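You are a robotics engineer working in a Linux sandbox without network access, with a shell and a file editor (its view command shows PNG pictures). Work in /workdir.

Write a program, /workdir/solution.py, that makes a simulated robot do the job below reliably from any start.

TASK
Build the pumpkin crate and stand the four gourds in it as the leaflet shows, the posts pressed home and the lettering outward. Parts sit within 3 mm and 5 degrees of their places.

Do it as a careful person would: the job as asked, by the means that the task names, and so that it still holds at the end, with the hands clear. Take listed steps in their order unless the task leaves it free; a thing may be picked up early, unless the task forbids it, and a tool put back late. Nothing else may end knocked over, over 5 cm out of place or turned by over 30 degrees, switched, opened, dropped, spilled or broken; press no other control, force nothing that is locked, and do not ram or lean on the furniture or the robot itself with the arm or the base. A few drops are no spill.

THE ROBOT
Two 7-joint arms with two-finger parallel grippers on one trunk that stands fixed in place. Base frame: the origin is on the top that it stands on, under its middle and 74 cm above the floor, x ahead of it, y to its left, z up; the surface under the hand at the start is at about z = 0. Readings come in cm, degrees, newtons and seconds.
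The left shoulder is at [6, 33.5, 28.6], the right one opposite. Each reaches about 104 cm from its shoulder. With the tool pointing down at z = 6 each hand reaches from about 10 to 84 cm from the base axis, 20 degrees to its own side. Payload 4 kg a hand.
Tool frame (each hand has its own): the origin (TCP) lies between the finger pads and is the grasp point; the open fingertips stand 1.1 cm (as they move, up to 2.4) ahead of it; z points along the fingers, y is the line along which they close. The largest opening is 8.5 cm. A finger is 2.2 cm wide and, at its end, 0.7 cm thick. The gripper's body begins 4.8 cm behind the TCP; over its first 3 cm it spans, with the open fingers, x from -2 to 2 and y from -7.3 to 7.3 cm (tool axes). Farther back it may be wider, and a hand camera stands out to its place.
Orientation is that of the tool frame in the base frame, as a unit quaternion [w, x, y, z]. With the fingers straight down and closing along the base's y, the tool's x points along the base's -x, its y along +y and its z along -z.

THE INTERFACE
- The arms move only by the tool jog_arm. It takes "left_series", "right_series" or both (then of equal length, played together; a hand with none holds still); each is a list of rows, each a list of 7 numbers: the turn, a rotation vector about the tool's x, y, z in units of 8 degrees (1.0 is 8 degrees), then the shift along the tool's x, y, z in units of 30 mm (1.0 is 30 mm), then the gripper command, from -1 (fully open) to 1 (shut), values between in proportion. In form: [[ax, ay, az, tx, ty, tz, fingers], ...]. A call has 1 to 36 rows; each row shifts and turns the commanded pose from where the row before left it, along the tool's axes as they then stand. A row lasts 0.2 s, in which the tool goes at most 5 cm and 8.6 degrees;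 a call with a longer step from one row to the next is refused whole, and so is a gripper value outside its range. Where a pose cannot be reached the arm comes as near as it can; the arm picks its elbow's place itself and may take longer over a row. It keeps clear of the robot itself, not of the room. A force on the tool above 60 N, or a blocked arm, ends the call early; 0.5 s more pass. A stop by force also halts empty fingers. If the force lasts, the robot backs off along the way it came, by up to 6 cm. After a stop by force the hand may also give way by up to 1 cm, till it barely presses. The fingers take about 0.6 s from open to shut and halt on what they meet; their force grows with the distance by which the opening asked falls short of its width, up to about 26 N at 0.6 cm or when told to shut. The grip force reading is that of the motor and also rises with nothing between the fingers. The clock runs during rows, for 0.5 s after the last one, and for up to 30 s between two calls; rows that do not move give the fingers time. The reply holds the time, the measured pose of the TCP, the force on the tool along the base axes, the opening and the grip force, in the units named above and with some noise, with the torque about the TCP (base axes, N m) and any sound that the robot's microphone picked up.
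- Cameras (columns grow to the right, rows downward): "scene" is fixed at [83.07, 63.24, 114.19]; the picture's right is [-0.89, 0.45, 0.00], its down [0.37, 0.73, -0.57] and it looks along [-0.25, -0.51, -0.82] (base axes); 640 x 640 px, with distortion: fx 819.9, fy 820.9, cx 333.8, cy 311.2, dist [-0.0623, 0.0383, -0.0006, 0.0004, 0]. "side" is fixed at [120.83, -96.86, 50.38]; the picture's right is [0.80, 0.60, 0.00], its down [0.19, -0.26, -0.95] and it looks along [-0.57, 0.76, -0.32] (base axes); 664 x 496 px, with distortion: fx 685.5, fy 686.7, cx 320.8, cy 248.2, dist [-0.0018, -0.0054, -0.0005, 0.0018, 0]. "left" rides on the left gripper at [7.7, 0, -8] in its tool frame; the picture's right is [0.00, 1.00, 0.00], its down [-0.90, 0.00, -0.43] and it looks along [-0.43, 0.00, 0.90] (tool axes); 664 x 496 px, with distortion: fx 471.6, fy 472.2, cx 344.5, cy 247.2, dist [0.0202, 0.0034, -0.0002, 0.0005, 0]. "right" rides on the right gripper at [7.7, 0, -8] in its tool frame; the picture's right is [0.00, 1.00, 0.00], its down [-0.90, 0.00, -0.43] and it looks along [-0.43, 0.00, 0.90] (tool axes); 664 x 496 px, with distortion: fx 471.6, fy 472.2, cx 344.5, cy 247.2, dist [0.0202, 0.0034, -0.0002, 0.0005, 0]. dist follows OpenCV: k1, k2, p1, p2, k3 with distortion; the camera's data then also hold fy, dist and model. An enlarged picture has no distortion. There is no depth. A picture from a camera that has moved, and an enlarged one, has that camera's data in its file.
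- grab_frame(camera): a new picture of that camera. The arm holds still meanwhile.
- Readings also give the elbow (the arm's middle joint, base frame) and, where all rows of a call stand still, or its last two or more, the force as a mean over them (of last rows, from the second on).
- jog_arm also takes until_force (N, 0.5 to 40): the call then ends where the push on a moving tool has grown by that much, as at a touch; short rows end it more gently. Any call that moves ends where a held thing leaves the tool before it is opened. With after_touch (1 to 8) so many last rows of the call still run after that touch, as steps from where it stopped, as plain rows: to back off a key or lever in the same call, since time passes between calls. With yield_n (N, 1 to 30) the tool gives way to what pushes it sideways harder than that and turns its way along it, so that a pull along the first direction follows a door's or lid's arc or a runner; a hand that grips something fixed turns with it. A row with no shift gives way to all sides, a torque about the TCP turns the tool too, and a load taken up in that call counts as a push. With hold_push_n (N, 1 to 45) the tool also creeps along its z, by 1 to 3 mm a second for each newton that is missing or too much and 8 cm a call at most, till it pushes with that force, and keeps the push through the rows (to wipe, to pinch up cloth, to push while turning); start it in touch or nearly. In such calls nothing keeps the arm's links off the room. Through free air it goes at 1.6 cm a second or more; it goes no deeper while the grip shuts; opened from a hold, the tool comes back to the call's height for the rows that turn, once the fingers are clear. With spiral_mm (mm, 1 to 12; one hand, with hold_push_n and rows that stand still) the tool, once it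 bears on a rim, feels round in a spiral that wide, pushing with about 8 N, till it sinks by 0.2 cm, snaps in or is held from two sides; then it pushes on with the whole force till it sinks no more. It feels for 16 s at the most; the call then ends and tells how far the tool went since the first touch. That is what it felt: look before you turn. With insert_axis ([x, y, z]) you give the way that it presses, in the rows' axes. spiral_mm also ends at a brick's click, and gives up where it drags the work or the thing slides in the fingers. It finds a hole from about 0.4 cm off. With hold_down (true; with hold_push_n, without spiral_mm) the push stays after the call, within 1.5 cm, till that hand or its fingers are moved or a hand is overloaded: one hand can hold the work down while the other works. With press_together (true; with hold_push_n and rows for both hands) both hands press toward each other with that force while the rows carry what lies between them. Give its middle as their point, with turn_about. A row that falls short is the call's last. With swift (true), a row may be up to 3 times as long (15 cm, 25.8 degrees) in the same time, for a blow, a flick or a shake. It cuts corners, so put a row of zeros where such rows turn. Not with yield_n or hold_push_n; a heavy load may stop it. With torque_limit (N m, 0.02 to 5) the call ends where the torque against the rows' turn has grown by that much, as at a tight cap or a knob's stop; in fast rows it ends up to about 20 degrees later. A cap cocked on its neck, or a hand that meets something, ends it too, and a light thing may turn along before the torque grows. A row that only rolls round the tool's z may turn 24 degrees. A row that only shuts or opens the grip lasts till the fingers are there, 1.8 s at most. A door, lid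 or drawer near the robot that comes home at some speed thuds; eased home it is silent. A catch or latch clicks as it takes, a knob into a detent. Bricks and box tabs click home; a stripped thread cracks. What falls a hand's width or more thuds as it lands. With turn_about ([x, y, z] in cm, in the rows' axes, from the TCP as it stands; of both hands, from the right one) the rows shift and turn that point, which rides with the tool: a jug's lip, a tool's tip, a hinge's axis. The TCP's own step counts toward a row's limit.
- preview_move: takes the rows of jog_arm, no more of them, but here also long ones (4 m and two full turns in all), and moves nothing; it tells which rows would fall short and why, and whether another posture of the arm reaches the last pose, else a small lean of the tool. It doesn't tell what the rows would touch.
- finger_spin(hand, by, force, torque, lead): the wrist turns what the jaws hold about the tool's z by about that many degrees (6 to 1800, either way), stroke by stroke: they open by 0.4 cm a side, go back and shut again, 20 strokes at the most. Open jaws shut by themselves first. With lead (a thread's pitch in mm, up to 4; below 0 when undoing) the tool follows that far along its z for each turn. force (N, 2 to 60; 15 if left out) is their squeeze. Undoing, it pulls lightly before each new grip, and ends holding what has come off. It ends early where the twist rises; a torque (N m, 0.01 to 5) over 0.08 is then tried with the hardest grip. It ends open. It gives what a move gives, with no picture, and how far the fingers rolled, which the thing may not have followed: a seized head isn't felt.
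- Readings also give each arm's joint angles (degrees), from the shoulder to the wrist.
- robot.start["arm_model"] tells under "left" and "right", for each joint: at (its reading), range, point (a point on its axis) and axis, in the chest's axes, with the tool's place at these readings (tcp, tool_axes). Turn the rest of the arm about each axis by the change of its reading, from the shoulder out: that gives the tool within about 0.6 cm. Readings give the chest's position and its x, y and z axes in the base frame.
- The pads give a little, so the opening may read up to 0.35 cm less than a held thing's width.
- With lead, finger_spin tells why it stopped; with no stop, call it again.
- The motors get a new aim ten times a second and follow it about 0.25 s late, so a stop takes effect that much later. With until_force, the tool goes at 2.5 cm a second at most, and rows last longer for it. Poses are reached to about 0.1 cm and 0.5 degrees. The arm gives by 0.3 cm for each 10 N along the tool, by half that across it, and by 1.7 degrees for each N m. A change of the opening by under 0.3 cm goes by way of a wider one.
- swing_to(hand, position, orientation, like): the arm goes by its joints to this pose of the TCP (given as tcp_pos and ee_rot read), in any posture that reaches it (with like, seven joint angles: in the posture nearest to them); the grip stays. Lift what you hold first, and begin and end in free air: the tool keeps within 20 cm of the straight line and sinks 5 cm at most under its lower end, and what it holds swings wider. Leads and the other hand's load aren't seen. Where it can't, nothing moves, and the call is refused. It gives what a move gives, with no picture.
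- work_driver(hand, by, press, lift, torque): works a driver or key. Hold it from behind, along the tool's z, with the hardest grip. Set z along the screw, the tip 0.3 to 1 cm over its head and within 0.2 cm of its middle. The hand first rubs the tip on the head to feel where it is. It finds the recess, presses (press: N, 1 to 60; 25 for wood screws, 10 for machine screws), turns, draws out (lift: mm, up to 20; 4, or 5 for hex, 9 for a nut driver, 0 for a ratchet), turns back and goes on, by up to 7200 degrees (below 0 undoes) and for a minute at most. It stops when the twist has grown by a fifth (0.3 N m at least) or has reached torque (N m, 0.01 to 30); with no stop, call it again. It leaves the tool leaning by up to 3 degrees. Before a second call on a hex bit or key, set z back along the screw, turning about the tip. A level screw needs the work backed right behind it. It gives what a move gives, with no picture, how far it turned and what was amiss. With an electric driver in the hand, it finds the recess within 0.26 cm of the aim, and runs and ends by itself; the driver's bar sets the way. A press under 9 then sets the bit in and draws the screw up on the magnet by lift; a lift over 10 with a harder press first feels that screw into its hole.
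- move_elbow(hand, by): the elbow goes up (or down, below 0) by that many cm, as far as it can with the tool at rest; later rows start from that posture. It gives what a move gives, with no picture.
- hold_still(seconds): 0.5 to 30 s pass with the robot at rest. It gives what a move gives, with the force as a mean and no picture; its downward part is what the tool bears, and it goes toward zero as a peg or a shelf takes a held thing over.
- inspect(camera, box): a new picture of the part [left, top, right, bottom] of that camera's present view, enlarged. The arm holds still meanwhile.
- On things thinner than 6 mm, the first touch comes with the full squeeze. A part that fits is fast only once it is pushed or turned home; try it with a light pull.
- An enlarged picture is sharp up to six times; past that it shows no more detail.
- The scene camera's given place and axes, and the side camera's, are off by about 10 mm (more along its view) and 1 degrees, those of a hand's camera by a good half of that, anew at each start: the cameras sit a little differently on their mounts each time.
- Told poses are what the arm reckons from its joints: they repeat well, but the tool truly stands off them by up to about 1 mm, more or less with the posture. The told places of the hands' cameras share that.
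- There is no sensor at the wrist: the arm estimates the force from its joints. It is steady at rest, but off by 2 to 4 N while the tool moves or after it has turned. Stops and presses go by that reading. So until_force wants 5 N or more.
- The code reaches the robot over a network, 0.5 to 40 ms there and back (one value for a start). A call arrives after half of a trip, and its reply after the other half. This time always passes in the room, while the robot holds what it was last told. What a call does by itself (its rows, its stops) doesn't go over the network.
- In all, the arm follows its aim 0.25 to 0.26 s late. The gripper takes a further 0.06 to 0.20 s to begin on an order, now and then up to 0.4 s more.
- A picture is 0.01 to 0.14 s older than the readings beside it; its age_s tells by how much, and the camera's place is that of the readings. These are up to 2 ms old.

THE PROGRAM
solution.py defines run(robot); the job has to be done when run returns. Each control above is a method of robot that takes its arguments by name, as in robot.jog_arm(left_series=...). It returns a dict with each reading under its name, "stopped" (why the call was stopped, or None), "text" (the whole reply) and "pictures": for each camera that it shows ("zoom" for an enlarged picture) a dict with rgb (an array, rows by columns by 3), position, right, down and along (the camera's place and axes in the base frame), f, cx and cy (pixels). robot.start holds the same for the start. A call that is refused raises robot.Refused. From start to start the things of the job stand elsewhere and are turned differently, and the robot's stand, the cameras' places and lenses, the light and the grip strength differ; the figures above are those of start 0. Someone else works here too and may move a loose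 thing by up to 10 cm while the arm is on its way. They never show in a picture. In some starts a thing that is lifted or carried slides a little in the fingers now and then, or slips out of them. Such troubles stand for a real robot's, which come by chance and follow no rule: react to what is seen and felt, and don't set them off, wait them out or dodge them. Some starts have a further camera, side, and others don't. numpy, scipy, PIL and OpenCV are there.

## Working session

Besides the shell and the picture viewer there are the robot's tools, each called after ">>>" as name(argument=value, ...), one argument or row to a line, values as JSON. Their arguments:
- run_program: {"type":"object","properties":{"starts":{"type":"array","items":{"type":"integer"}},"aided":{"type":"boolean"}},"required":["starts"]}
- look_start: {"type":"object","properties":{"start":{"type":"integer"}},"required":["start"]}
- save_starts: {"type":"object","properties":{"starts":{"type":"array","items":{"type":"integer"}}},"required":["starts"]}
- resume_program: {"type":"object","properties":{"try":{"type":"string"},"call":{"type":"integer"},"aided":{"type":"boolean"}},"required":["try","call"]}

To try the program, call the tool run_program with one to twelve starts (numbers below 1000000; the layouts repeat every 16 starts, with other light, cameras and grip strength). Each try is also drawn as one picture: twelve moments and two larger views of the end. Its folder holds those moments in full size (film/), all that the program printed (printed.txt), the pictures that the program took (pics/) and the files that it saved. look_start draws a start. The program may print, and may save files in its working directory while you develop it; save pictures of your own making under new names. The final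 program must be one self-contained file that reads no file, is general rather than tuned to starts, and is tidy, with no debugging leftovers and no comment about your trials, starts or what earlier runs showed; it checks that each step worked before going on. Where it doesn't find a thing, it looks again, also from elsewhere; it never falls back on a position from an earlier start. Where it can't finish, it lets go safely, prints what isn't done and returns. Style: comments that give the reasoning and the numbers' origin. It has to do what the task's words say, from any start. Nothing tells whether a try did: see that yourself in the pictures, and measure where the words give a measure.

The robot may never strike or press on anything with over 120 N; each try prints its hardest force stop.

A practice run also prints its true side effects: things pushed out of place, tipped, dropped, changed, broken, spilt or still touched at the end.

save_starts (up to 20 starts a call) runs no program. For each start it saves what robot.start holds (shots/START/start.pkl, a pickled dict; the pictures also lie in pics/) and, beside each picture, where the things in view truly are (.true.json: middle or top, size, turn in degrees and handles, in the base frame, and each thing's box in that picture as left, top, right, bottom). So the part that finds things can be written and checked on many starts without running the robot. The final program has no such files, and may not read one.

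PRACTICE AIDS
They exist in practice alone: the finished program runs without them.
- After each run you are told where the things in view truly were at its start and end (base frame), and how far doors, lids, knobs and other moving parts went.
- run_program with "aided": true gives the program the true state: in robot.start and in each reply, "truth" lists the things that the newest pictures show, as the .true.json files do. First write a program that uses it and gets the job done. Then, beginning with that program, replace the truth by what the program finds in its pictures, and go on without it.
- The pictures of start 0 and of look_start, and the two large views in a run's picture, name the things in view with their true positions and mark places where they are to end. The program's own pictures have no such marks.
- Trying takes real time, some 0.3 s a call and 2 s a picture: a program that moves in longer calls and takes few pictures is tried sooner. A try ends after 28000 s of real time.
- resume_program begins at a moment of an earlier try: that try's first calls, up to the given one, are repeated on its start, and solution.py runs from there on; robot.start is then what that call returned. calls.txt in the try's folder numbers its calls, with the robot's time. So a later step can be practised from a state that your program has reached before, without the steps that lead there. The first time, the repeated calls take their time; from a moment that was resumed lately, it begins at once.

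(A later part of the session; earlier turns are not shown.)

View /workdir/v/t.png

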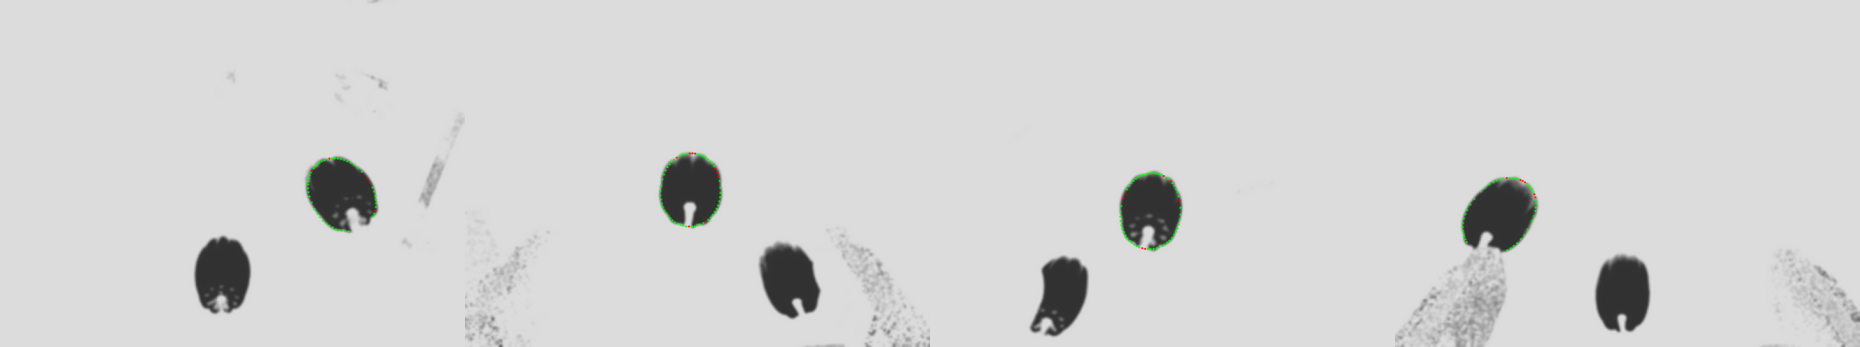

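```bash
cd /workdir && ls . src runs v | head -120
```

```text
.:
dbg.py
dev.py
e1.py
e2.py
e3.py
e4.py
lib0.py
pics
rec.py
runs
sheet.py
shots
solution.py
src
start0
t1.py
t2.py
t3.py
t4.py
t5.py
v

runs:
002_start9
003_start0
004_start0
005_start0
005_start11
005_start7
006_start0

src:
1_vision.py
2_arm.py

v:
all.txt
fix0.pkl
fix_005_start0_left.pkl
fix_005_start0_right.pkl
fix_005_start11_left.pkl
fix_005_start11_right.pkl
fix_005_start7_left.pkl
fix_005_start7_right.pkl
leaf.png
leaf4.png
left0.png
left1.png
right0.png
right1.png
scene0.png
scene1.png
side0.png
side1.png
t.png
t2.png
```

```bash
cd /workdir && cat src/1_vision.py
```

```text
import copy

import numpy as np
import cv2
from scipy import fft
from scipy.optimize import least_squares
from scipy.spatial.transform import Rotation

# ---------------------------------------------------------------- frames
# A pose is a 4 x 4 matrix; lengths are in cm and angles in degrees.


def pose(at=(0, 0, 0), yaw=0.0, pitch=0.0, roll=0.0):
    T = np.eye(4)
    T[:3, :3] = Rotation.from_euler("ZYX", [yaw, pitch, roll], degrees=True).as_matrix()
    T[:3, 3] = at
    return T


def twist(d):
    """The pose of a shift d[:3] and a rotation vector d[3:]."""
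    T = np.eye(4)
    T[:3, :3] = Rotation.from_rotvec(d[3:], degrees=True).as_matrix()
    T[:3, 3] = d[:3]
    return T


def untwist(T):
    return np.r_[T[:3, 3], Rotation.from_matrix(T[:3, :3]).as_rotvec(degrees=True)]


def inv(T):
    return np.linalg.inv(T)


def apply(T, points):
    return np.asarray(points, float) @ T[:3, :3].T + T[:3, 3]


def shifted(T, by):
    """T moved along the base's axes."""
    return pose(by) @ T


def heading(T):
    return np.degrees(np.arctan2(T[1, 0], T[0, 0]))


def wrap(angle, period=360.0):
    return (angle + period / 2) % period - period / 2


def unit(v):
    return v / np.maximum(np.linalg.norm(v, axis=-1, keepdims=True), 1e-9)


def gap(A, B):
    """Distance and angle between two poses."""
    d = untwist(inv(A) @ B)
    return np.linalg.norm(d[:3]), np.linalg.norm(d[3:])


# ---------------------------------------------------------------- models


class Shape:
    """Points along a thing's edges, to be matched with edges in a picture, and
    boxes that stand for its bulk, to tell what it hides."""

    def __init__(self, bevel=0.0):
        self.bevel = bevel
        self.boxes = []
        self.edges = np.zeros((0, 13))  # point, tangent, two face normals, kind

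    def line(self, a, b, face1, face2, kind=0, step=0.3):
        """Kind 0 is a solid's edge. Kind 1 is a rim on a face (face1 is that
        face) whose side toward face2 is the darker one."""
        a, b = np.array(a, float), np.array(b, float)
        length = np.linalg.norm(b - a)
        margin = min(0.12 / length, 0.3)  # corners are blurred and rounded
        count = max(2, round(length / step))
        rows = [np.r_[a + t * (b - a), (b - a) / length, face1, face2, kind]
                for t in np.linspace(margin, 1 - margin, count)]
        self.edges = np.vstack([self.edges, rows])

    def prism(self, outline, low, high, step=0.3):
        """An upright solid; its outline runs anticlockwise."""
        corners = np.c_[np.array(outline, float), np.zeros(len(outline))]
        along = unit(np.roll(corners, -1, 0) - corners)
        out = np.cross(along, UP)
        for i, (a, b) in enumerate(zip(corners, np.roll(corners, -1, 0))):
            self.line(a + high * UP, b + high * UP, UP, out[i], step=step)
            self.line(a + low * UP, b + low * UP, -UP, out[i], step=step)
            if np.cross(along[i - 1], along[i])[2] > 0:
                self.line(a + low * UP, a + high * UP, out[i - 1], out[i], step=step)

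    def rim(self, outline, step=0.3, dark_inside=True):
        corners = np.c_[np.array(outline, float), np.zeros(len(outline))]
        for a, b in zip(corners, np.roll(corners, -1, 0)):
            inward = np.cross(UP, unit(b - a))
            self.line(a, b, UP, inward if dark_inside else -inward, 1, step)

    def ring(self, middle, radius, count=36):
        angles = np.linspace(0, 2 * np.pi, count, endpoint=False)
        out = np.c_[np.cos(angles), np.sin(angles), 0 * angles]
        rows = np.c_[np.r_[middle, 0] + radius * out, np.cross(UP, out),
                     np.tile(UP, (count, 1)), -out, np.ones(count)]
        self.edges = np.vstack([self.edges, rows])

    def box(self, low, high):
        self.boxes.append((np.array(low, float), np.array(high, float)))
        return self

    def add(self, other, T):
        """Take in another shape that stands square to this one."""
        e = other.edges.copy()
        if other.bevel != self.bevel:
            self.bevel = other.bevel
        e[:, :3] = apply(T, e[:, :3])
        for k in (3, 6, 9):
            e[:, k:k + 3] = e[:, k:k + 3] @ T[:3, :3].T
        self.edges = np.vstack([self.edges, e])
        for box in other.boxes:
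            corners = apply(T, box)
            self.box(corners.min(0), corners.max(0))
        return self

    def edges_from(self, eye):
        return self.edges

    def hides(self, T, eye, points):
        """Which points lie behind this shape, standing at T, as seen from eye."""
        back = inv(T)
        start = apply(back, eye)
        ray = apply(back, points) - start
        ray[np.abs(ray) < 1e-9] = 1e-9
        hidden = np.zeros(len(points), bool)
        for low, high in self.boxes:
            a, b = (low - start) / ray, (high - start) / ray
            enter, leave = np.minimum(a, b).max(1), np.maximum(a, b).min(1)
            hidden |= (enter < leave) & (enter < 1) & (leave > 0)
        return hidden


class GourdShape(Shape):
    """A gourd's body as a smooth barrel, origin in the middle of its foot. Its
    outline slides over the surface, so it is worked out for each viewpoint."""

    RADIUS, WAIST, HALF, POWER = 2.38, 3.2, 3.35, 2.4

    def edges_from(self, eye):
        t = np.linspace(-1, 1, 81)
        radius = self.RADIUS * (1 - np.abs(t) ** self.POWER) ** (1 / self.POWER)
        height = np.maximum(self.WAIST + self.HALF * t, 0)
        sight = self.WAIST * UP - eye
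        ray = unit(sight)
        first = unit(np.cross(ray, np.eye(3)[np.abs(ray).argmin()]))
        angles = np.linspace(0, 2 * np.pi, 60, endpoint=False)[:, None]
        around = np.cos(angles) * first + np.sin(angles) * np.cross(ray, first)
        out = unit(around - ray * self.RADIUS / np.linalg.norm(sight))
        k = (np.linalg.norm(out[:, :2], axis=1)[:, None] * radius + out[:, 2:] * height).argmax(1)
        point = np.c_[unit(out[:, :2]) * radius[k, None], height[k]]
        return np.c_[point, np.cross(ray, around), unit(eye - point), -out, np.ones(len(point))]

    def hides(self, T, eye, points):
        scale = 0.96 * np.array([self.RADIUS, self.RADIUS, self.WAIST])
        start = (apply(inv(T), eye) - self.WAIST * UP) / scale
        ray = (apply(inv(T), points) - self.WAIST * UP) / scale - start
        t = np.clip(-(ray @ start) / (ray ** 2).sum(1), 0, 1)
        return np.linalg.norm(start + t[:, None] * ray, axis=1) < 1


UP = np.array([0.0, 0.0, 1.0])
QUARTERS = [(1, 1), (-1, 1), (-1, -1), (1, -1)]


def rectangle(length, width, middle=(0, 0)):
    return [(middle[0] + a * length / 2, middle[1] + b * width / 2) for a, b in QUARTERS]


# The kit's measures, read off enlarged pictures of its parts.
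FLOOR_TOP = 1.8
SOCKETS = [(9.8 * a, 5.8 * b) for a, b in QUARTERS]
SOCKET_WIDTH = 1.26
SEATS = [(4.3 * a, 2.7 * b) for a, b in QUARTERS]
SEAT_RADIUS = 2.03
POST_WIDTH, POST_HEIGHT, TENON_LENGTH = 2.2, 6.8, 1.2
GROOVE_WIDTH, CORE_WIDTH = 0.7, 1.1
THICKNESS = 0.6
# The paints against the wood around them: log(red / green), log(blue / green).
PAINTS = {"orange": (0.42, -0.52), "green": (-0.31, 0.08), "teal": (-0.6, 0.2)}


def floor_shape(open_sockets):
    """Origin in the middle of the top face, x along the length."""
    shape = Shape()
    for middle in open_sockets:
        shape.rim(rectangle(SOCKET_WIDTH, SOCKET_WIDTH, middle), step=0.15)
    for middle in SEATS:
        shape.ring(middle, SEAT_RADIUS)
    return shape.box((-11.3, -7.3, -FLOOR_TOP), (11.3, 7.3, -0.1))


def post_shape():
    """Origin in the middle of the shoulder that comes to rest on the floor."""
    h, g, c = POST_WIDTH / 2, GROOVE_WIDTH / 2, CORE_WIDTH / 2
    side = [(h, -h), (h, -g), (c, -g), (c, g), (h, g)]
    outline = [apply(pose(yaw=90 * k), (x, y, 0))[:2] for k in range(4) for x, y in side]
    shape = Shape(bevel=0.07)
    shape.prism(outline, 0, POST_HEIGHT, step=0.22)
    shape.box((-c, -c, 0), (c, c, POST_HEIGHT))
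    for a, b in QUARTERS:
        legs = np.array([(a * g, b * g, 0), (a * h, b * h, POST_HEIGHT)])
        shape.box(legs.min(0), legs.max(0))
    return shape


def plate_shape(length, height):
    """A slat or end panel: origin in the middle of the lower edge, x along it."""
    shape = Shape(bevel=0.07)
    shape.prism(rectangle(length, THICKNESS), 0, height, step=0.25)
    return shape.box((-length / 2, -THICKNESS / 2, 0), (length / 2, THICKNESS / 2, height))


def board_shape(width, thickness):
    """A kit board, 30 cm along x and paler than the table; origin on its top."""
    shape = Shape()
    shape.rim(rectangle(30, width), step=0.6, dark_inside=False)
    return shape.box((-15, -width / 2, -thickness), (15, width / 2, -0.1))


def finger_reach(opening):
    """How far the fingertips stand ahead of the TCP: 2.4 shut, 1.1 wide open."""
    return 2.4 - 1.3 * (opening / 8.5) ** 2.5


def finger_shape(opening):
    """The pads and, roughly, the links behind them, in the tool's frame."""
    tip, y = finger_reach(opening), opening / 2
    shape = Shape()
    for s in (1, -1):
        for (x, near, far, back, front) in ((1.15, 0.0, 0.8, 4.0, 0.05), (1.0, 0.0, 1.7, 4.0, -0.5),
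                                            (1.6, 0.0, 6.0, 7.0, -3.0)):
            ys = sorted((s * (y + near), s * (y + far)))
            shape.box((-x, ys[0], tip - back), (x, ys[1], tip + front))
    return shape


# ---------------------------------------------------------------- pictures


class View:
    """A picture with its camera. `fix` takes the camera's told pose to its true one."""

    def __init__(self, picture, fix=np.eye(4)):
        self.rgb = picture["rgb"].astype(np.float32)
        self.told = np.eye(4)
        axes = np.column_stack([picture[k] for k in ("right", "down", "along")])
        self.told[:3, :3] = Rotation.from_matrix(axes).as_matrix()
        self.told[:3, 3] = picture["position"]
        self.focal = np.array([picture["f"], picture.get("fy", picture["f"])])
        self.centre = np.array([picture["cx"], picture["cy"]])
        self.dist = np.array(picture.get("dist", np.zeros(5)), float)
        self.size = np.array(self.rgb.shape[1::-1])
        self.camera = self.told @ fix
        self.tool = None      # the tool's pose, for a hand's camera
        self.in_front = []    # (shape, pose) of what hides the scene: the fingers

    @property
    def eye(self):
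        return self.camera[:3, 3]

    def pixels(self, local):
        """Pixels of points given in the camera's frame."""
        xy = np.clip(local[..., :2] / np.maximum(local[..., 2:], 0.1), -3, 3)
        x, y = xy[..., 0], xy[..., 1]
        k1, k2, p1, p2, k3 = self.dist
        r2 = x * x + y * y
        radial = 1 + r2 * (k1 + r2 * (k2 + r2 * k3))
        bent = np.stack([x * radial + 2 * p1 * x * y + p2 * (r2 + 2 * x * x),
                         y * radial + p1 * (r2 + 2 * y * y) + 2 * p2 * x * y], -1)
        return bent * self.focal + self.centre

    def project(self, points):
        return self.pixels(apply(inv(self.camera), points))

    def rays(self, pixels):
        K = np.array([[self.focal[0], 0, self.centre[0]], [0, self.focal[1], self.centre[1]], [0, 0, 1]])
        xy = cv2.undistortPoints(np.array(pixels, float).reshape(-1, 1, 2), K, self.dist)[:, 0]
        return unit(np.c_[xy, np.ones(len(xy))]) @ self.camera[:3, :3].T

    def on_plane(self, pixels, height):
        rays = self.rays(pixels)
        return self.eye + rays * ((height - self.eye[2]) / rays[:, 2:])

    def inside(self, pixels, margin=3):
        return np.all((pixels >= margin) & (pixels <= self.size - 1 - margin), axis=-1)

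    def sample(self, pixels, image=None):
        at = pixels.astype(np.float32).reshape(len(pixels), -1, 2)
        image = self.rgb if image is None else image
        got = cv2.remap(image, at, None, cv2.INTER_LINEAR, borderMode=cv2.BORDER_REPLICATE)
        return got.reshape(pixels.shape[:-1] + image.shape[2:])

    def tint(self, colour):
        """For each pixel how far it has this colour: 0 for wood, 1 for the paint."""
        light = np.log(cv2.GaussianBlur(self.rgb, (0, 0), 1.0) + 6)
        chroma = light[..., [0, 2]] - light[..., [1]]
        # Wood fills most of every picture, so it is the reference against colour casts.
        bright = light.mean(2) > np.percentile(light.mean(2), 40)
        chroma -= np.median(chroma[bright], axis=0)
        paint = np.array(PAINTS[colour])
        along = chroma @ paint / (paint @ paint)
        aside = np.abs(chroma @ (paint[::-1] * [1, -1])) / (paint @ paint)
        return (along - np.maximum(aside - 0.3, 0)).astype(np.float32)

    def silhouette(self, colour, shrink):
        """A smaller view that shows this colour dark and all else light."""
        small = copy.copy(self)
        light = 220 - 170 * np.clip((self.tint(colour) - 0.25) / 0.5, 0, 1)
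        light = cv2.resize(light, None, fx=1 / shrink, fy=1 / shrink, interpolation=cv2.INTER_AREA)
        small.rgb = np.dstack([cv2.GaussianBlur(light, (0, 0), 0.7)] * 3)
        small.size = np.array(light.shape[::-1])
        small.focal, small.centre = self.focal / shrink, (self.centre + 0.5) / shrink - 0.5
        return small

    def hidden(self, points, things):
        hidden = np.zeros(len(points), bool)
        for shape, T in list(things) + self.in_front:
            hidden |= shape.hides(T, self.eye, points)
        return hidden


class Outline:
    """The edge points of a shape that a view should show, and how strong an edge
    the picture has at each distance across them."""

    STEP = 0.5  # pixels between the readings across an edge

    def __init__(self, view, shape, T, others, reach):
        e = shape.edges_from(apply(inv(T), view.eye))
        point, tangent, face1, face2, rim = e[:, :3], e[:, 3:6], e[:, 6:9], e[:, 9:12], e[:, 12] > 0
        ray = unit(point - apply(inv(T), view.eye))
        facing1, facing2 = -(ray * face1).sum(1), -(ray * face2).sum(1)
        across = unit(np.cross(tangent, ray))
        across *= np.sign((across * np.where(rim[:, None], -face2, face1 + face2)).sum(1))[:, None]
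        # Where a face is seen nearly edge on, its two edges merge; keep the outer one.
        crease = ~rim & (np.minimum(facing1, facing2) > 0)
        keep = np.where(rim, facing1, np.maximum(facing1, facing2)) > 0.02
        keep &= ~crease | (np.minimum(facing1, facing2) > 0.2)
        # A rounded edge shows its outline where the ray grazes the rounding.
        bulge = np.where(crease[:, None], unit(face1 + face2), across)
        rounded = point + ~rim[:, None] * shape.bevel * (bulge - face1 - face2)
        clear = apply(T, point + 0.03 * np.where(rim[:, None], face1, face1 + face2))
        keep &= ~view.hidden(clear, [(shape, T)])
        depth = np.linalg.norm(clear - view.eye, axis=1, keepdims=True)
        aside = 2.5 * depth / view.focal[0] * (across @ T[:3, :3].T)
        for side in (1, -1):
            keep &= ~view.hidden(clear + side * aside, others)
        at = view.project(apply(T, rounded))
        along = view.project(apply(T, rounded + 0.1 * tangent)) - at
        # An edge that points at the camera has no length in the picture.
        keep &= view.inside(at) & (np.linalg.norm(along, axis=1) > 0.02 * view.focal[0] / depth[:, 0])
        self.view, self.count = view, int(keep.sum())
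        self.points, self.at, self.crease = rounded[keep], at[keep], crease[keep]
        if not self.count:
            return
        along = unit(along[keep])
        self.normal = along[:, ::-1] * [1, -1]
        outward = view.project(apply(T, self.points + 0.05 * across[keep])) - self.at
        self.normal *= np.sign((self.normal * outward).sum(1))[:, None]
        self.offsets = np.arange(-reach - 1, reach + 1.01, self.STEP)
        grid = (self.at[:, None, None] + self.offsets[:, None, None] * self.normal[:, None, None]
                + np.array([-1.2, 0, 1.2])[:, None] * along[:, None, None])
        profile = view.sample(grid).mean(2)
        change = profile[:, 4:] - profile[:, :-4]
        level = (profile[:, 4:] + profile[:, :-4]).mean(2) / 2 + 15
        self.offsets = self.offsets[2:-2]
        self.slope = np.where(rim[keep, None], np.maximum(change.mean(2), 0), np.sqrt((change ** 2).mean(2)))
        contrast = self.slope / level
        # Grain and noise change the brightness by up to about 5 % over 2 px.
        self.strength = contrast ** 2 / (contrast ** 2 + 0.1 ** 2)

    def misses(self, T, camera=None):
        """How far each point lies across its edge, in pixels, with the shape at T."""
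        camera = self.view.camera if camera is None else camera
        return ((self.view.pixels(apply(inv(camera) @ T, self.points)) - self.at) * self.normal).sum(1)

    def peaks(self):
        """For each point the offset of the likeliest edge, and its weight."""
        s = self.slope
        top = np.zeros(s.shape, bool)
        top[:, 1:-1] = (s[:, 1:-1] >= s[:, :-2]) & (s[:, 1:-1] > s[:, 2:])
        nearness = 1 / (1 + (self.offsets / self.offsets[-1]) ** 2)
        best = np.clip((top * s * nearness).argmax(1), 1, s.shape[1] - 2)
        rows = np.arange(self.count)
        a, b, c = s[rows, best - 1], s[rows, best], s[rows, best + 1]
        fraction = np.clip(0.5 * (a - c) / np.minimum(a - 2 * b + c, -1e-6), -1, 1)
        weight = top[rows, best] * self.strength[rows, best] * np.where(self.crease, 0.3, 1.0)
        return self.offsets[best] + self.STEP * fraction, weight


class Fit:
    """A pose found in pictures, the share of the expected edge points that were
    there, their number, and the pose's standard errors along its own axes."""

    def __init__(self, T, share=0.0, count=0, error=np.full(6, np.inf), outlines=()):
        self.T, self.share, self.count, self.error, self.outlines = T, share, count, error, outlines

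    def good(self, share=0.5, count=30):
        return self.share >= share and self.count >= count


def slopes(outlines, T, free):
    """Pixels across each edge point for a unit step in each free direction."""
    steps = 0.01 * np.eye(6)[free]
    return np.column_stack([np.concatenate([o.misses(T @ twist(d)) - o.misses(T) for o in outlines])
                            for d in steps]) / 0.01


def outlines_of(views, shape, T, others, reach):
    found = [Outline(view, shape, T, others, reach) for view in views]
    return [o for o in found if o.count]


def capture(views, shape, T, span, others=()):
    """The best of a grid of poses within +-span (at most three of the six
    directions) of T. Summing over all points first keeps grain, shadows and
    neighbouring edges from leading the fine fit astray."""
    span = np.array(span, float)
    free = np.flatnonzero(span)
    outlines = outlines_of(views, shape, T, others, 1)
    if not outlines:
        return T
    swing = np.abs(slopes(outlines, T, free)) * span[free]
    reach = int(np.clip(np.percentile(swing.sum(1), 95) + 2, 3, 60))
    outlines = outlines_of(views, shape, T, others, reach)
    rate = slopes(outlines, T, free).astype(np.float32)
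    strength = np.vstack([o.strength * np.where(o.crease, 0.5, 1.0)[:, None] for o in outlines])
    axes = [np.linspace(-s, s, 2 * int(np.clip(px / 1.2, 2, 14)) + 1)
            for s, px in zip(span[free], np.percentile(swing, 90, axis=0))]
    grid = np.stack(np.meshgrid(*axes), -1).reshape(-1, len(free)).astype(np.float32)
    column = np.rint((grid @ rate.T + reach) / Outline.STEP).astype(np.int32)
    score = strength[np.arange(len(rate)), np.clip(column, 0, strength.shape[1] - 1)].mean(1)
    step = np.zeros(6)
    step[free] = grid[np.argmax(score - 0.01 * ((grid / span[free]) ** 2).sum(1))]
    return T @ twist(step)


def refine(views, shape, T, sigma, others=(), prior=None):
    """Robust least squares on the edge points. sigma says how far the pose may
    stray from the prior in each of its six directions; 0 locks a direction."""
    sigma = np.array(sigma, float)
    free = np.flatnonzero(sigma)
    prior = T if prior is None else prior
    for reach, scale in ((4, 1.5), (3, 0.8), (2, 0.5), (2, 0.4)):
        outlines = outlines_of(views, shape, T, others, reach)
        if sum(o.count for o in outlines) < 8:
            return Fit(T)
        offset, weight = map(np.concatenate, zip(*[o.peaks() for o in outlines]))
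        rate = slopes(outlines, T, free)
        strayed = untwist(inv(prior) @ T)[free]
        step = np.zeros(len(free))
        for _ in range(6):
            miss = offset - rate @ step
            # Neighbouring points err alike, so each counts as one of 1 px error.
            w = weight / (1 + (miss / scale) ** 2)
            stiffness = rate.T @ (rate * w[:, None]) + np.diag(sigma[free] ** -2)
            step = np.linalg.solve(stiffness, rate.T @ (w * offset) - strayed / sigma[free] ** 2)
        full, error = np.zeros(6), np.zeros(6)
        full[free], error[free] = step, np.sqrt(np.diag(np.linalg.inv(stiffness)))
        T = T @ twist(full)
    sharp = ~np.concatenate([o.crease for o in outlines])
    there = (np.abs(miss) < 1.0) & (weight > 0.25) & sharp
    return Fit(T, there.sum() / max(sharp.sum(), 1), int(there.sum()), error, outlines)


def fit(views, shape, T, span, sigma, others=()):
    start = T
    for shrink in (1.0, 0.35):
        start = capture(views, shape, start, shrink * np.array(span), others)
    return refine(views, shape, start, sigma, others, prior=T)


def search_flat(view, shape, height, region, yaws):
    """Find a thing that lies flat by its rims alone, anywhere in region (x0, x1,
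    y0, y1): lay the picture out as a map at the rims' height and correlate its
    brightness slopes with those expected. Returns the best pose."""
    cell = 0.2
    rims = shape.edges[shape.edges[:, 12] > 0]
    half = int(np.linalg.norm(rims[:, :2], axis=1).max() / cell) + 2
    xs, ys = (np.arange(low - half * cell, high + half * cell, cell) for low, high in (region[:2], region[2:]))
    ground = np.stack([*np.meshgrid(xs, ys), np.full((len(ys), len(xs)), height)], -1)
    at = view.project(ground)
    seen = view.inside(at) & ~view.hidden(ground.reshape(-1, 3), ()).reshape(at.shape[:2])
    grey = np.log(cv2.GaussianBlur(view.rgb.mean(2), (0, 0), 0.9) + 15)
    slope = np.array(np.gradient(cv2.GaussianBlur(view.sample(at, grey), (0, 0), 0.8))[::-1])
    slope *= cv2.erode(seen.astype(np.uint8), np.ones((5, 5)))
    # Strong edges count no more than clear ones: 3 % a cell is more than grain.
    slope /= np.linalg.norm(slope, axis=0) + 0.03
    size = [fft.next_fast_len(n, True) for n in seen.shape]
    spectrum = fft.rfft2(slope.astype(np.float32), size)
    best = (-np.inf, None)
    for yaw in yaws:
        turn = pose(yaw=yaw)
        cells = np.rint(apply(turn, rims[:, :3])[:, :2] / cell).astype(int)
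        pattern = np.zeros((*size, 2), np.float32)
        np.add.at(pattern, (-cells[:, 1], -cells[:, 0]), -apply(turn, rims[:, 9:12])[:, :2])
        score = fft.irfft2((spectrum * fft.rfft2(pattern.transpose(2, 0, 1))).sum(0), size)
        score = score[half:len(ys) - half, half:len(xs) - half]
        j, i = np.unravel_index(score.argmax(), score.shape)
        if score[j, i] > best[0]:
            best = (score[j, i], pose((xs[half + i], ys[half + j], height), yaw))
    return best[1]


def calibrate(views, shape, poses):
    """The camera's true place on its mount, from views of one thing that lies
    flat and still; poses are its free fits in each view. Returns the fix, the
    thing's pose and the worst view's mean miss in pixels."""
    data = []
    for view, T in zip(views, poses):
        outline = Outline(view, shape, T, (), 2)
        data.append((outline, *outline.peaks()))
    first = pose((*poses[0][:2, 3], FLOOR_TOP), heading(poses[0]))

    def misses(x):
        T, fix = first @ pose((x[6], x[7], 0), x[8]), twist(x[:6])
        return [(o.misses(T, o.view.told @ fix) - offset) * np.sqrt(weight) for o, offset, weight in data]

    def all_misses(x):
        return np.concatenate(misses(x) + [0.5 * x[:6]])  # the mount is within 1 cm and 1 degree or so

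    x = least_squares(all_misses, np.zeros(9), loss="soft_l1").x
    x = least_squares(all_misses, x, loss="cauchy", f_scale=0.5).x
    worst = max(np.abs(m).sum() / np.sqrt(d[2]).sum() for m, d in zip(misses(x), data))
    return twist(x[:6]), first @ pose((x[6], x[7], 0), x[8]), worst
```

```bash
cd /workdir && cat src/2_arm.py dev.py rec.py dbg.py sheet.py t3.py; cat t5.py; ls src
```

```text
# ---------------------------------------------------------------- arms

# The hand camera in the tool's frame, as given; calibration finds the rest.
MOUNT = pose((7.69, 0, -8.055), pitch=-25.5) @ pose(yaw=90)


def hand_pose(at, yaw=0.0, lean=0.0):
    """Fingers down, the camera toward heading yaw; lean tips the fingers that way."""
    return pose(at, yaw) @ pose(pitch=-lean) @ pose(roll=180)


class Arm:
    def __init__(self, robot, side):
        self.robot, self.side = robot, side
        self.sign = 1 if side == "left" else -1
        self.fingers = -1.0
        self.fix = np.eye(4)
        self.read(robot.start)
        self.aim = self.T  # rows add up from the commanded pose, not the measured one

    def read(self, reply):
        w, x, y, z = reply[self.side + "_ee_rot"]
        self.T = pose(reply[self.side + "_tcp_pos"])
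        self.T[:3, :3] = Rotation.from_quat([x, y, z, w]).as_matrix()
        self.force = np.array(reply[self.side + "_contact_force"], float)
        self.moment = np.array(reply[self.side + "_moment"], float)
        self.opening = reply[self.side + "_grip_width"]
        self.joints = reply[self.side + "_joint angles"]
        self.stopped, self.text = reply.get("stopped"), reply.get("text", "")

    def rows_to(self, start, goal, step, turn=8.0):
        """Rows along a straight line. The heading goes the way that keeps the
        camera off the robot's side, which is also the wrist's free way."""
        yaw0, yaw1 = heading(start), heading(goal)
        tilt0, tilt1 = pose(yaw=-yaw0) @ start, pose(yaw=-yaw1) @ goal
        tilt = untwist(inv(tilt0) @ tilt1)[3:]
        way = goal[:3, 3] - start[:3, 3]
        angle = abs(yaw1 - yaw0) + np.linalg.norm(tilt)
        count = int(max(1, np.ceil(np.linalg.norm(way) / step - 1e-3), np.ceil(angle / turn)))
        rows, last = [], start
        for t in np.arange(1, count + 1) / count:
            T = pose(yaw=yaw0 + t * (yaw1 - yaw0)) @ tilt0 @ twist(np.r_[0, 0, 0, t * tilt])
            T[:3, 3] = start[:3, 3] + t * way
            d = untwist(inv(last) @ T)
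            rows.append([*(d[3:] / 8).tolist(), *(d[:3] / 3).tolist(), self.fingers])
            last = T
        return rows

    def still(self, count):
        return [[0.0] * 6 + [self.fingers]] * count

    def play(self, rows, goal, **options):
        for first in range(0, len(rows), 36):
            self.read(self.robot.jog_arm(**{self.side + "_series": rows[first:first + 36]}, **options))
            if self.stopped:
                break
        self.aim = self.T if self.stopped or goal is None else goal
        return not self.stopped

    def move(self, *goals, step=4.0, settle=3, **options):
        rows, last = [], self.aim
        for goal in goals:
            rows += self.rows_to(last, goal, step)
            last = goal
        return self.play(rows + self.still(settle), last, **options)

    def grip(self, opening):
        self.fingers = float(np.clip(1 - opening / 4.25, -1, 1))
        self.play(self.still(1), self.aim)

    def swing(self, goal, like):
        x, y, z, w = Rotation.from_matrix(goal[:3, :3]).as_quat().tolist()
        self.read(self.robot.swing_to(hand=self.side, position=goal[:3, 3].tolist(),
                                      orientation=[w, x, y, z], like=list(like)))
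        self.aim = self.T

    def look(self):
        picture = self.robot.grab_frame(camera=self.side)["pictures"][self.side]
        view = View(picture, self.fix)
        view.tool = view.told @ inv(MOUNT)
        view.in_front = [(finger_shape(self.opening), view.tool)]
        return view


# ---- dev only
import pickle as _pk, time as _tm
class _Rec:
    def __init__(s, robot):
        s._r = robot; s.start = robot.start; s.Refused = robot.Refused; s.n = 0
        s.f = open('calls.pkl', 'wb'); s._save('start', {}, robot.start)
    def _save(s, name, kw, r):
        if isinstance(r, dict):
            r = dict(r)
            if r.get('pictures'):
                r['pictures'] = {c: {k: v for k, v in p.items() if k != 'rgb'} for c, p in r['pictures'].items()}
        _pk.dump((s.n, name, kw, r), s.f); s.f.flush(); s.n += 1
    def __getattr__(s, name):
        def call(**kw):
            try:
                r = getattr(s._r, name)(**kw)
            except s.Refused as e:
                s._save(name, kw, 'REFUSED ' + str(e)); raise
            s._save(name, kw, r); s.last = r
            return r
        return call
np.set_printoptions(precision=2, suppress=True, linewidth=170)
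_run = run
def run(robot):
    t = _tm.time()
    try: _run(_Rec(robot))
    finally: print('real time', round(_tm.time() - t))
import builtins as _b
_log = open('log.txt', 'w')
def print(*a): _b.print(*a, file=_log, flush=True)
import pickle,glob,cv2,json,numpy as np
def calls(run):
    out=[];f=open(run+'/calls.pkl','rb')
    while True:
        try: out.append(pickle.load(f))
        except EOFError: break
    k=0
    files=sorted(glob.glob(run+'/pics/*.png'))
    later=[f for f in files if not f.split('/')[-1].startswith('000_')]
    for n,name,kw,r in out:
        if isinstance(r,dict) and r.get('pictures'):
            for c,p in r['pictures'].items():
                if n==0: p['file']=f'{run}/pics/000_{c}.png'
                else: p['file']=later[k];k+=1
    return out
def pic(p):
    p=dict(p);p['rgb']=cv2.imread(p['file'])[:,:,::-1].copy();return p
import numpy as np, cv2
def overlay(view, outlines=(), scale=2, crop=None, gamma=0.75, things=(), ns=None):
    im=(255*(np.clip(view.rgb,0,255)[:,:,::-1]/255.)**gamma).astype(np.uint8)
    pts=[]
    im=cv2.resize(im,None,fx=scale,fy=scale,interpolation=cv2.INTER_CUBIC)
    for o in outlines:
        if not o.count: continue
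        off,w=o.peaks()
        for a,f,ww,c in zip(o.at,off,w,o.crease):
            col=(255,128,0) if c else ((0,255,0) if abs(f)<1 and ww>.25 else (0,0,255))
            q=(a+.5)*scale-.5
            cv2.circle(im,(int(q[0]*16),int(q[1]*16)),14,col,-1,cv2.LINE_AA,4)
            pts.append(q)
    if crop and pts:
        pts=np.array(pts);lo=np.maximum(pts.min(0)-crop,0).astype(int);hi=(pts.max(0)+crop).astype(int)
        im=im[lo[1]:hi[1],lo[0]:hi[0]]
    return im
import sys,pickle,cv2,numpy as np,glob,os
def load(f):
    if f.endswith('.pkl'): return pickle.load(open(f,'rb'))[2]['rgb'][:,:,::-1].copy()
    return cv2.imread(f)
def sheet(files,out,cols=3,scale=1.0,gamma=1.0):
    ims=[]
    for f in files:
        im=load(f) if isinstance(f,str) else f
        im=(255*(im/255.)**gamma).astype(np.uint8)
        if scale!=1: im=cv2.resize(im,None,fx=scale,fy=scale,interpolation=cv2.INTER_AREA if scale<1 else cv2.INTER_CUBIC)
        if isinstance(f,str): cv2.putText(im,os.path.basename(f),(3,14),0,0.5,(0,255,255),1)
        ims.append(im)
    H=max(i.shape[0] for i in ims);W=max(i.shape[1] for i in ims)
    rows=(len(ims)+cols-1)//cols
    M=np.zeros((rows*H,cols*W,3),np.uint8)
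    for k,i in enumerate(ims): M[k//cols*H:k//cols*H+i.shape[0],k%cols*W:k%cols*W+i.shape[1]]=i
    cv2.imwrite(out,M)
if __name__=='__main__':
    sheet(sys.argv[4:],'/workdir/v/t.png',int(sys.argv[1]),float(sys.argv[2]),float(sys.argv[3]))
import rec
exec(open('src/1_vision.py').read()+open('src/2_arm.py').read())
np.set_printoptions(precision=3,suppress=True,linewidth=170)
def tool(r,s):
    w,x,y,z=r[s+'_ee_rot'];T=pose(r[s+'_tcp_pos']);T[:3,:3]=Rotation.from_quat([x,y,z,w]).as_matrix();return T
F=floor_shape(SOCKETS)
if __name__=='__main__':
  for run in ['005_start0','005_start7','005_start11']:
    C=rec.calls('runs/'+run)
    if run=='005_start0':
        print([ (k,v) for k,v in C[4][3].items() if k!='pictures'])
        for n,name,kw,r in C[30:50]:
            if name=='jog_arm': print(n,r['right_tcp_pos'],r['right_ee_rot'],round(heading(tool(r,'right')),2),r['right_joint angles'])
    for side in('left','right'):
        vs=[];last=None
        for n,name,kw,r in C:
            if name=='grab_frame':
                if kw['camera']==side:
                    v=View(rec.pic(r['pictures'][side]));v.tcp=tool(last,side);v.in_front=[(finger_shape(8.5),v.told@inv(MOUNT))];vs.append(v)
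            else: last=r
        print(run,side,'yaws',[round(heading(v.told@inv(MOUNT)),2) for v in vs])
        T0=search_flat(vs[0],F,1.8,(33,60,-20,20),np.arange(0,180,2))
        for mode in (0,1):
            Ts=[]
            for v in vs[1:6]:
                if mode: v.told[:3,3]=(v.tcp[:3,3]+(v.told@inv(MOUNT))[:3,:3]@MOUNT[:3,3]); v.camera=v.told
                T=search_flat(v,F,1.8,(T0[0,3]-3,T0[0,3]+3,T0[1,3]-3,T0[1,3]+3),heading(T0)+np.arange(-4,5,2))
                f=fit([v],F,T,[.3,.3,0,0,0,2],[1,1,1,1,1,3]);f=refine([v],F,f.T,[1,1,1,1,1,3]);Ts.append(f.T)
            fix,T,worst=calibrate(vs[1:6],F,Ts)
            dev=[]
            for v in vs[1:6]:
                v.camera=v.told@fix;dev.append(untwist(inv(T)@refine([v],F,T,[1,1,0,0,0,3]).T)[[0,1,5]]);v.camera=v.told
            print('  ',mode,untwist(fix),untwist(T)[[0,1,5]],round(worst,2),np.abs(dev).max(0))
            if mode==0: pickle.dump(fix,open(f'v/fix_{run}_{side}.pkl','wb')) if (pickle:=__import__('pickle')) else 0
from t3 import *
import pickle,sheet,dbg,json
from scipy.optimize import minimize
PB=board_shape(19,1.8);G=GourdShape();data=[]
for run in ['005_start0','005_start7','005_start11']:
    C=rec.calls('runs/'+run);side='left'
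    fix=pickle.load(open(f'v/fix_{run}_{side}.pkl','rb'))
    vs=[View(rec.pic(r['pictures'][side]),fix) for n,name,kw,r in C if name=='grab_frame' and kw['camera']==side]
    for v in vs: v.in_front=[(finger_shape(8.5),v.told@inv(MOUNT))]
    v=vs[6]
    T=search_flat(v,PB,1.8,(35,65,12,50),np.arange(-60,60,2));B=fit([v],PB,T,[.4,.4,0,0,0,2],[1,1,0,0,0,3]).T
    gs=[(B@pose((a,b,0)),c) for a,b,c in[(-2.5,-4.5,'orange'),(-2.5,4.5,'green'),(-11,-4.5,'green'),(-11,4.5,'orange')]]
    for v in (vs[6],vs[7],vs[0]):
        for T,c in gs: data.append((v,v.silhouette(c,2),T,c,[(G,t) for t,_ in gs if t is not T]))
def cost(x):
    G.RADIUS,G.WAIST,G.HALF,G.POWER=x;tot=[]
    for v,s,T,c,oth in data:
        o=Outline(s,G,T,oth,4)
        if o.count: off,w=o.peaks();tot.append((w*np.log1p(off**2))[w>.5])
    return np.concatenate(tot).mean()
r=minimize(cost,[2.38,3.2,3.35,2.4],method='Nelder-Mead',options=dict(xatol=.01,fatol=.001,maxfev=200));print(r.x,r.fun);cost(r.x)
ims=[];E=[]
for v,s,T,c,oth in data:
    f=fit([s],G,T@pose((.5,-.4,0)),[1,1,0,0,0,0],[1,1,0,0,0,0],oth);E.append([*untwist(inv(T)@f.T)[:2],f.share,f.count])
print(np.array(E).round(2).T)
for k in (4,5,28,29):
    v,s,T,c,oth=data[k];ims.append(dbg.overlay(s,[Outline(s,G,T,oth,3)],2,gamma=1))
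sheet.sheet(ims,'v/t.png',4,.7)
1_vision.py
2_arm.py
```

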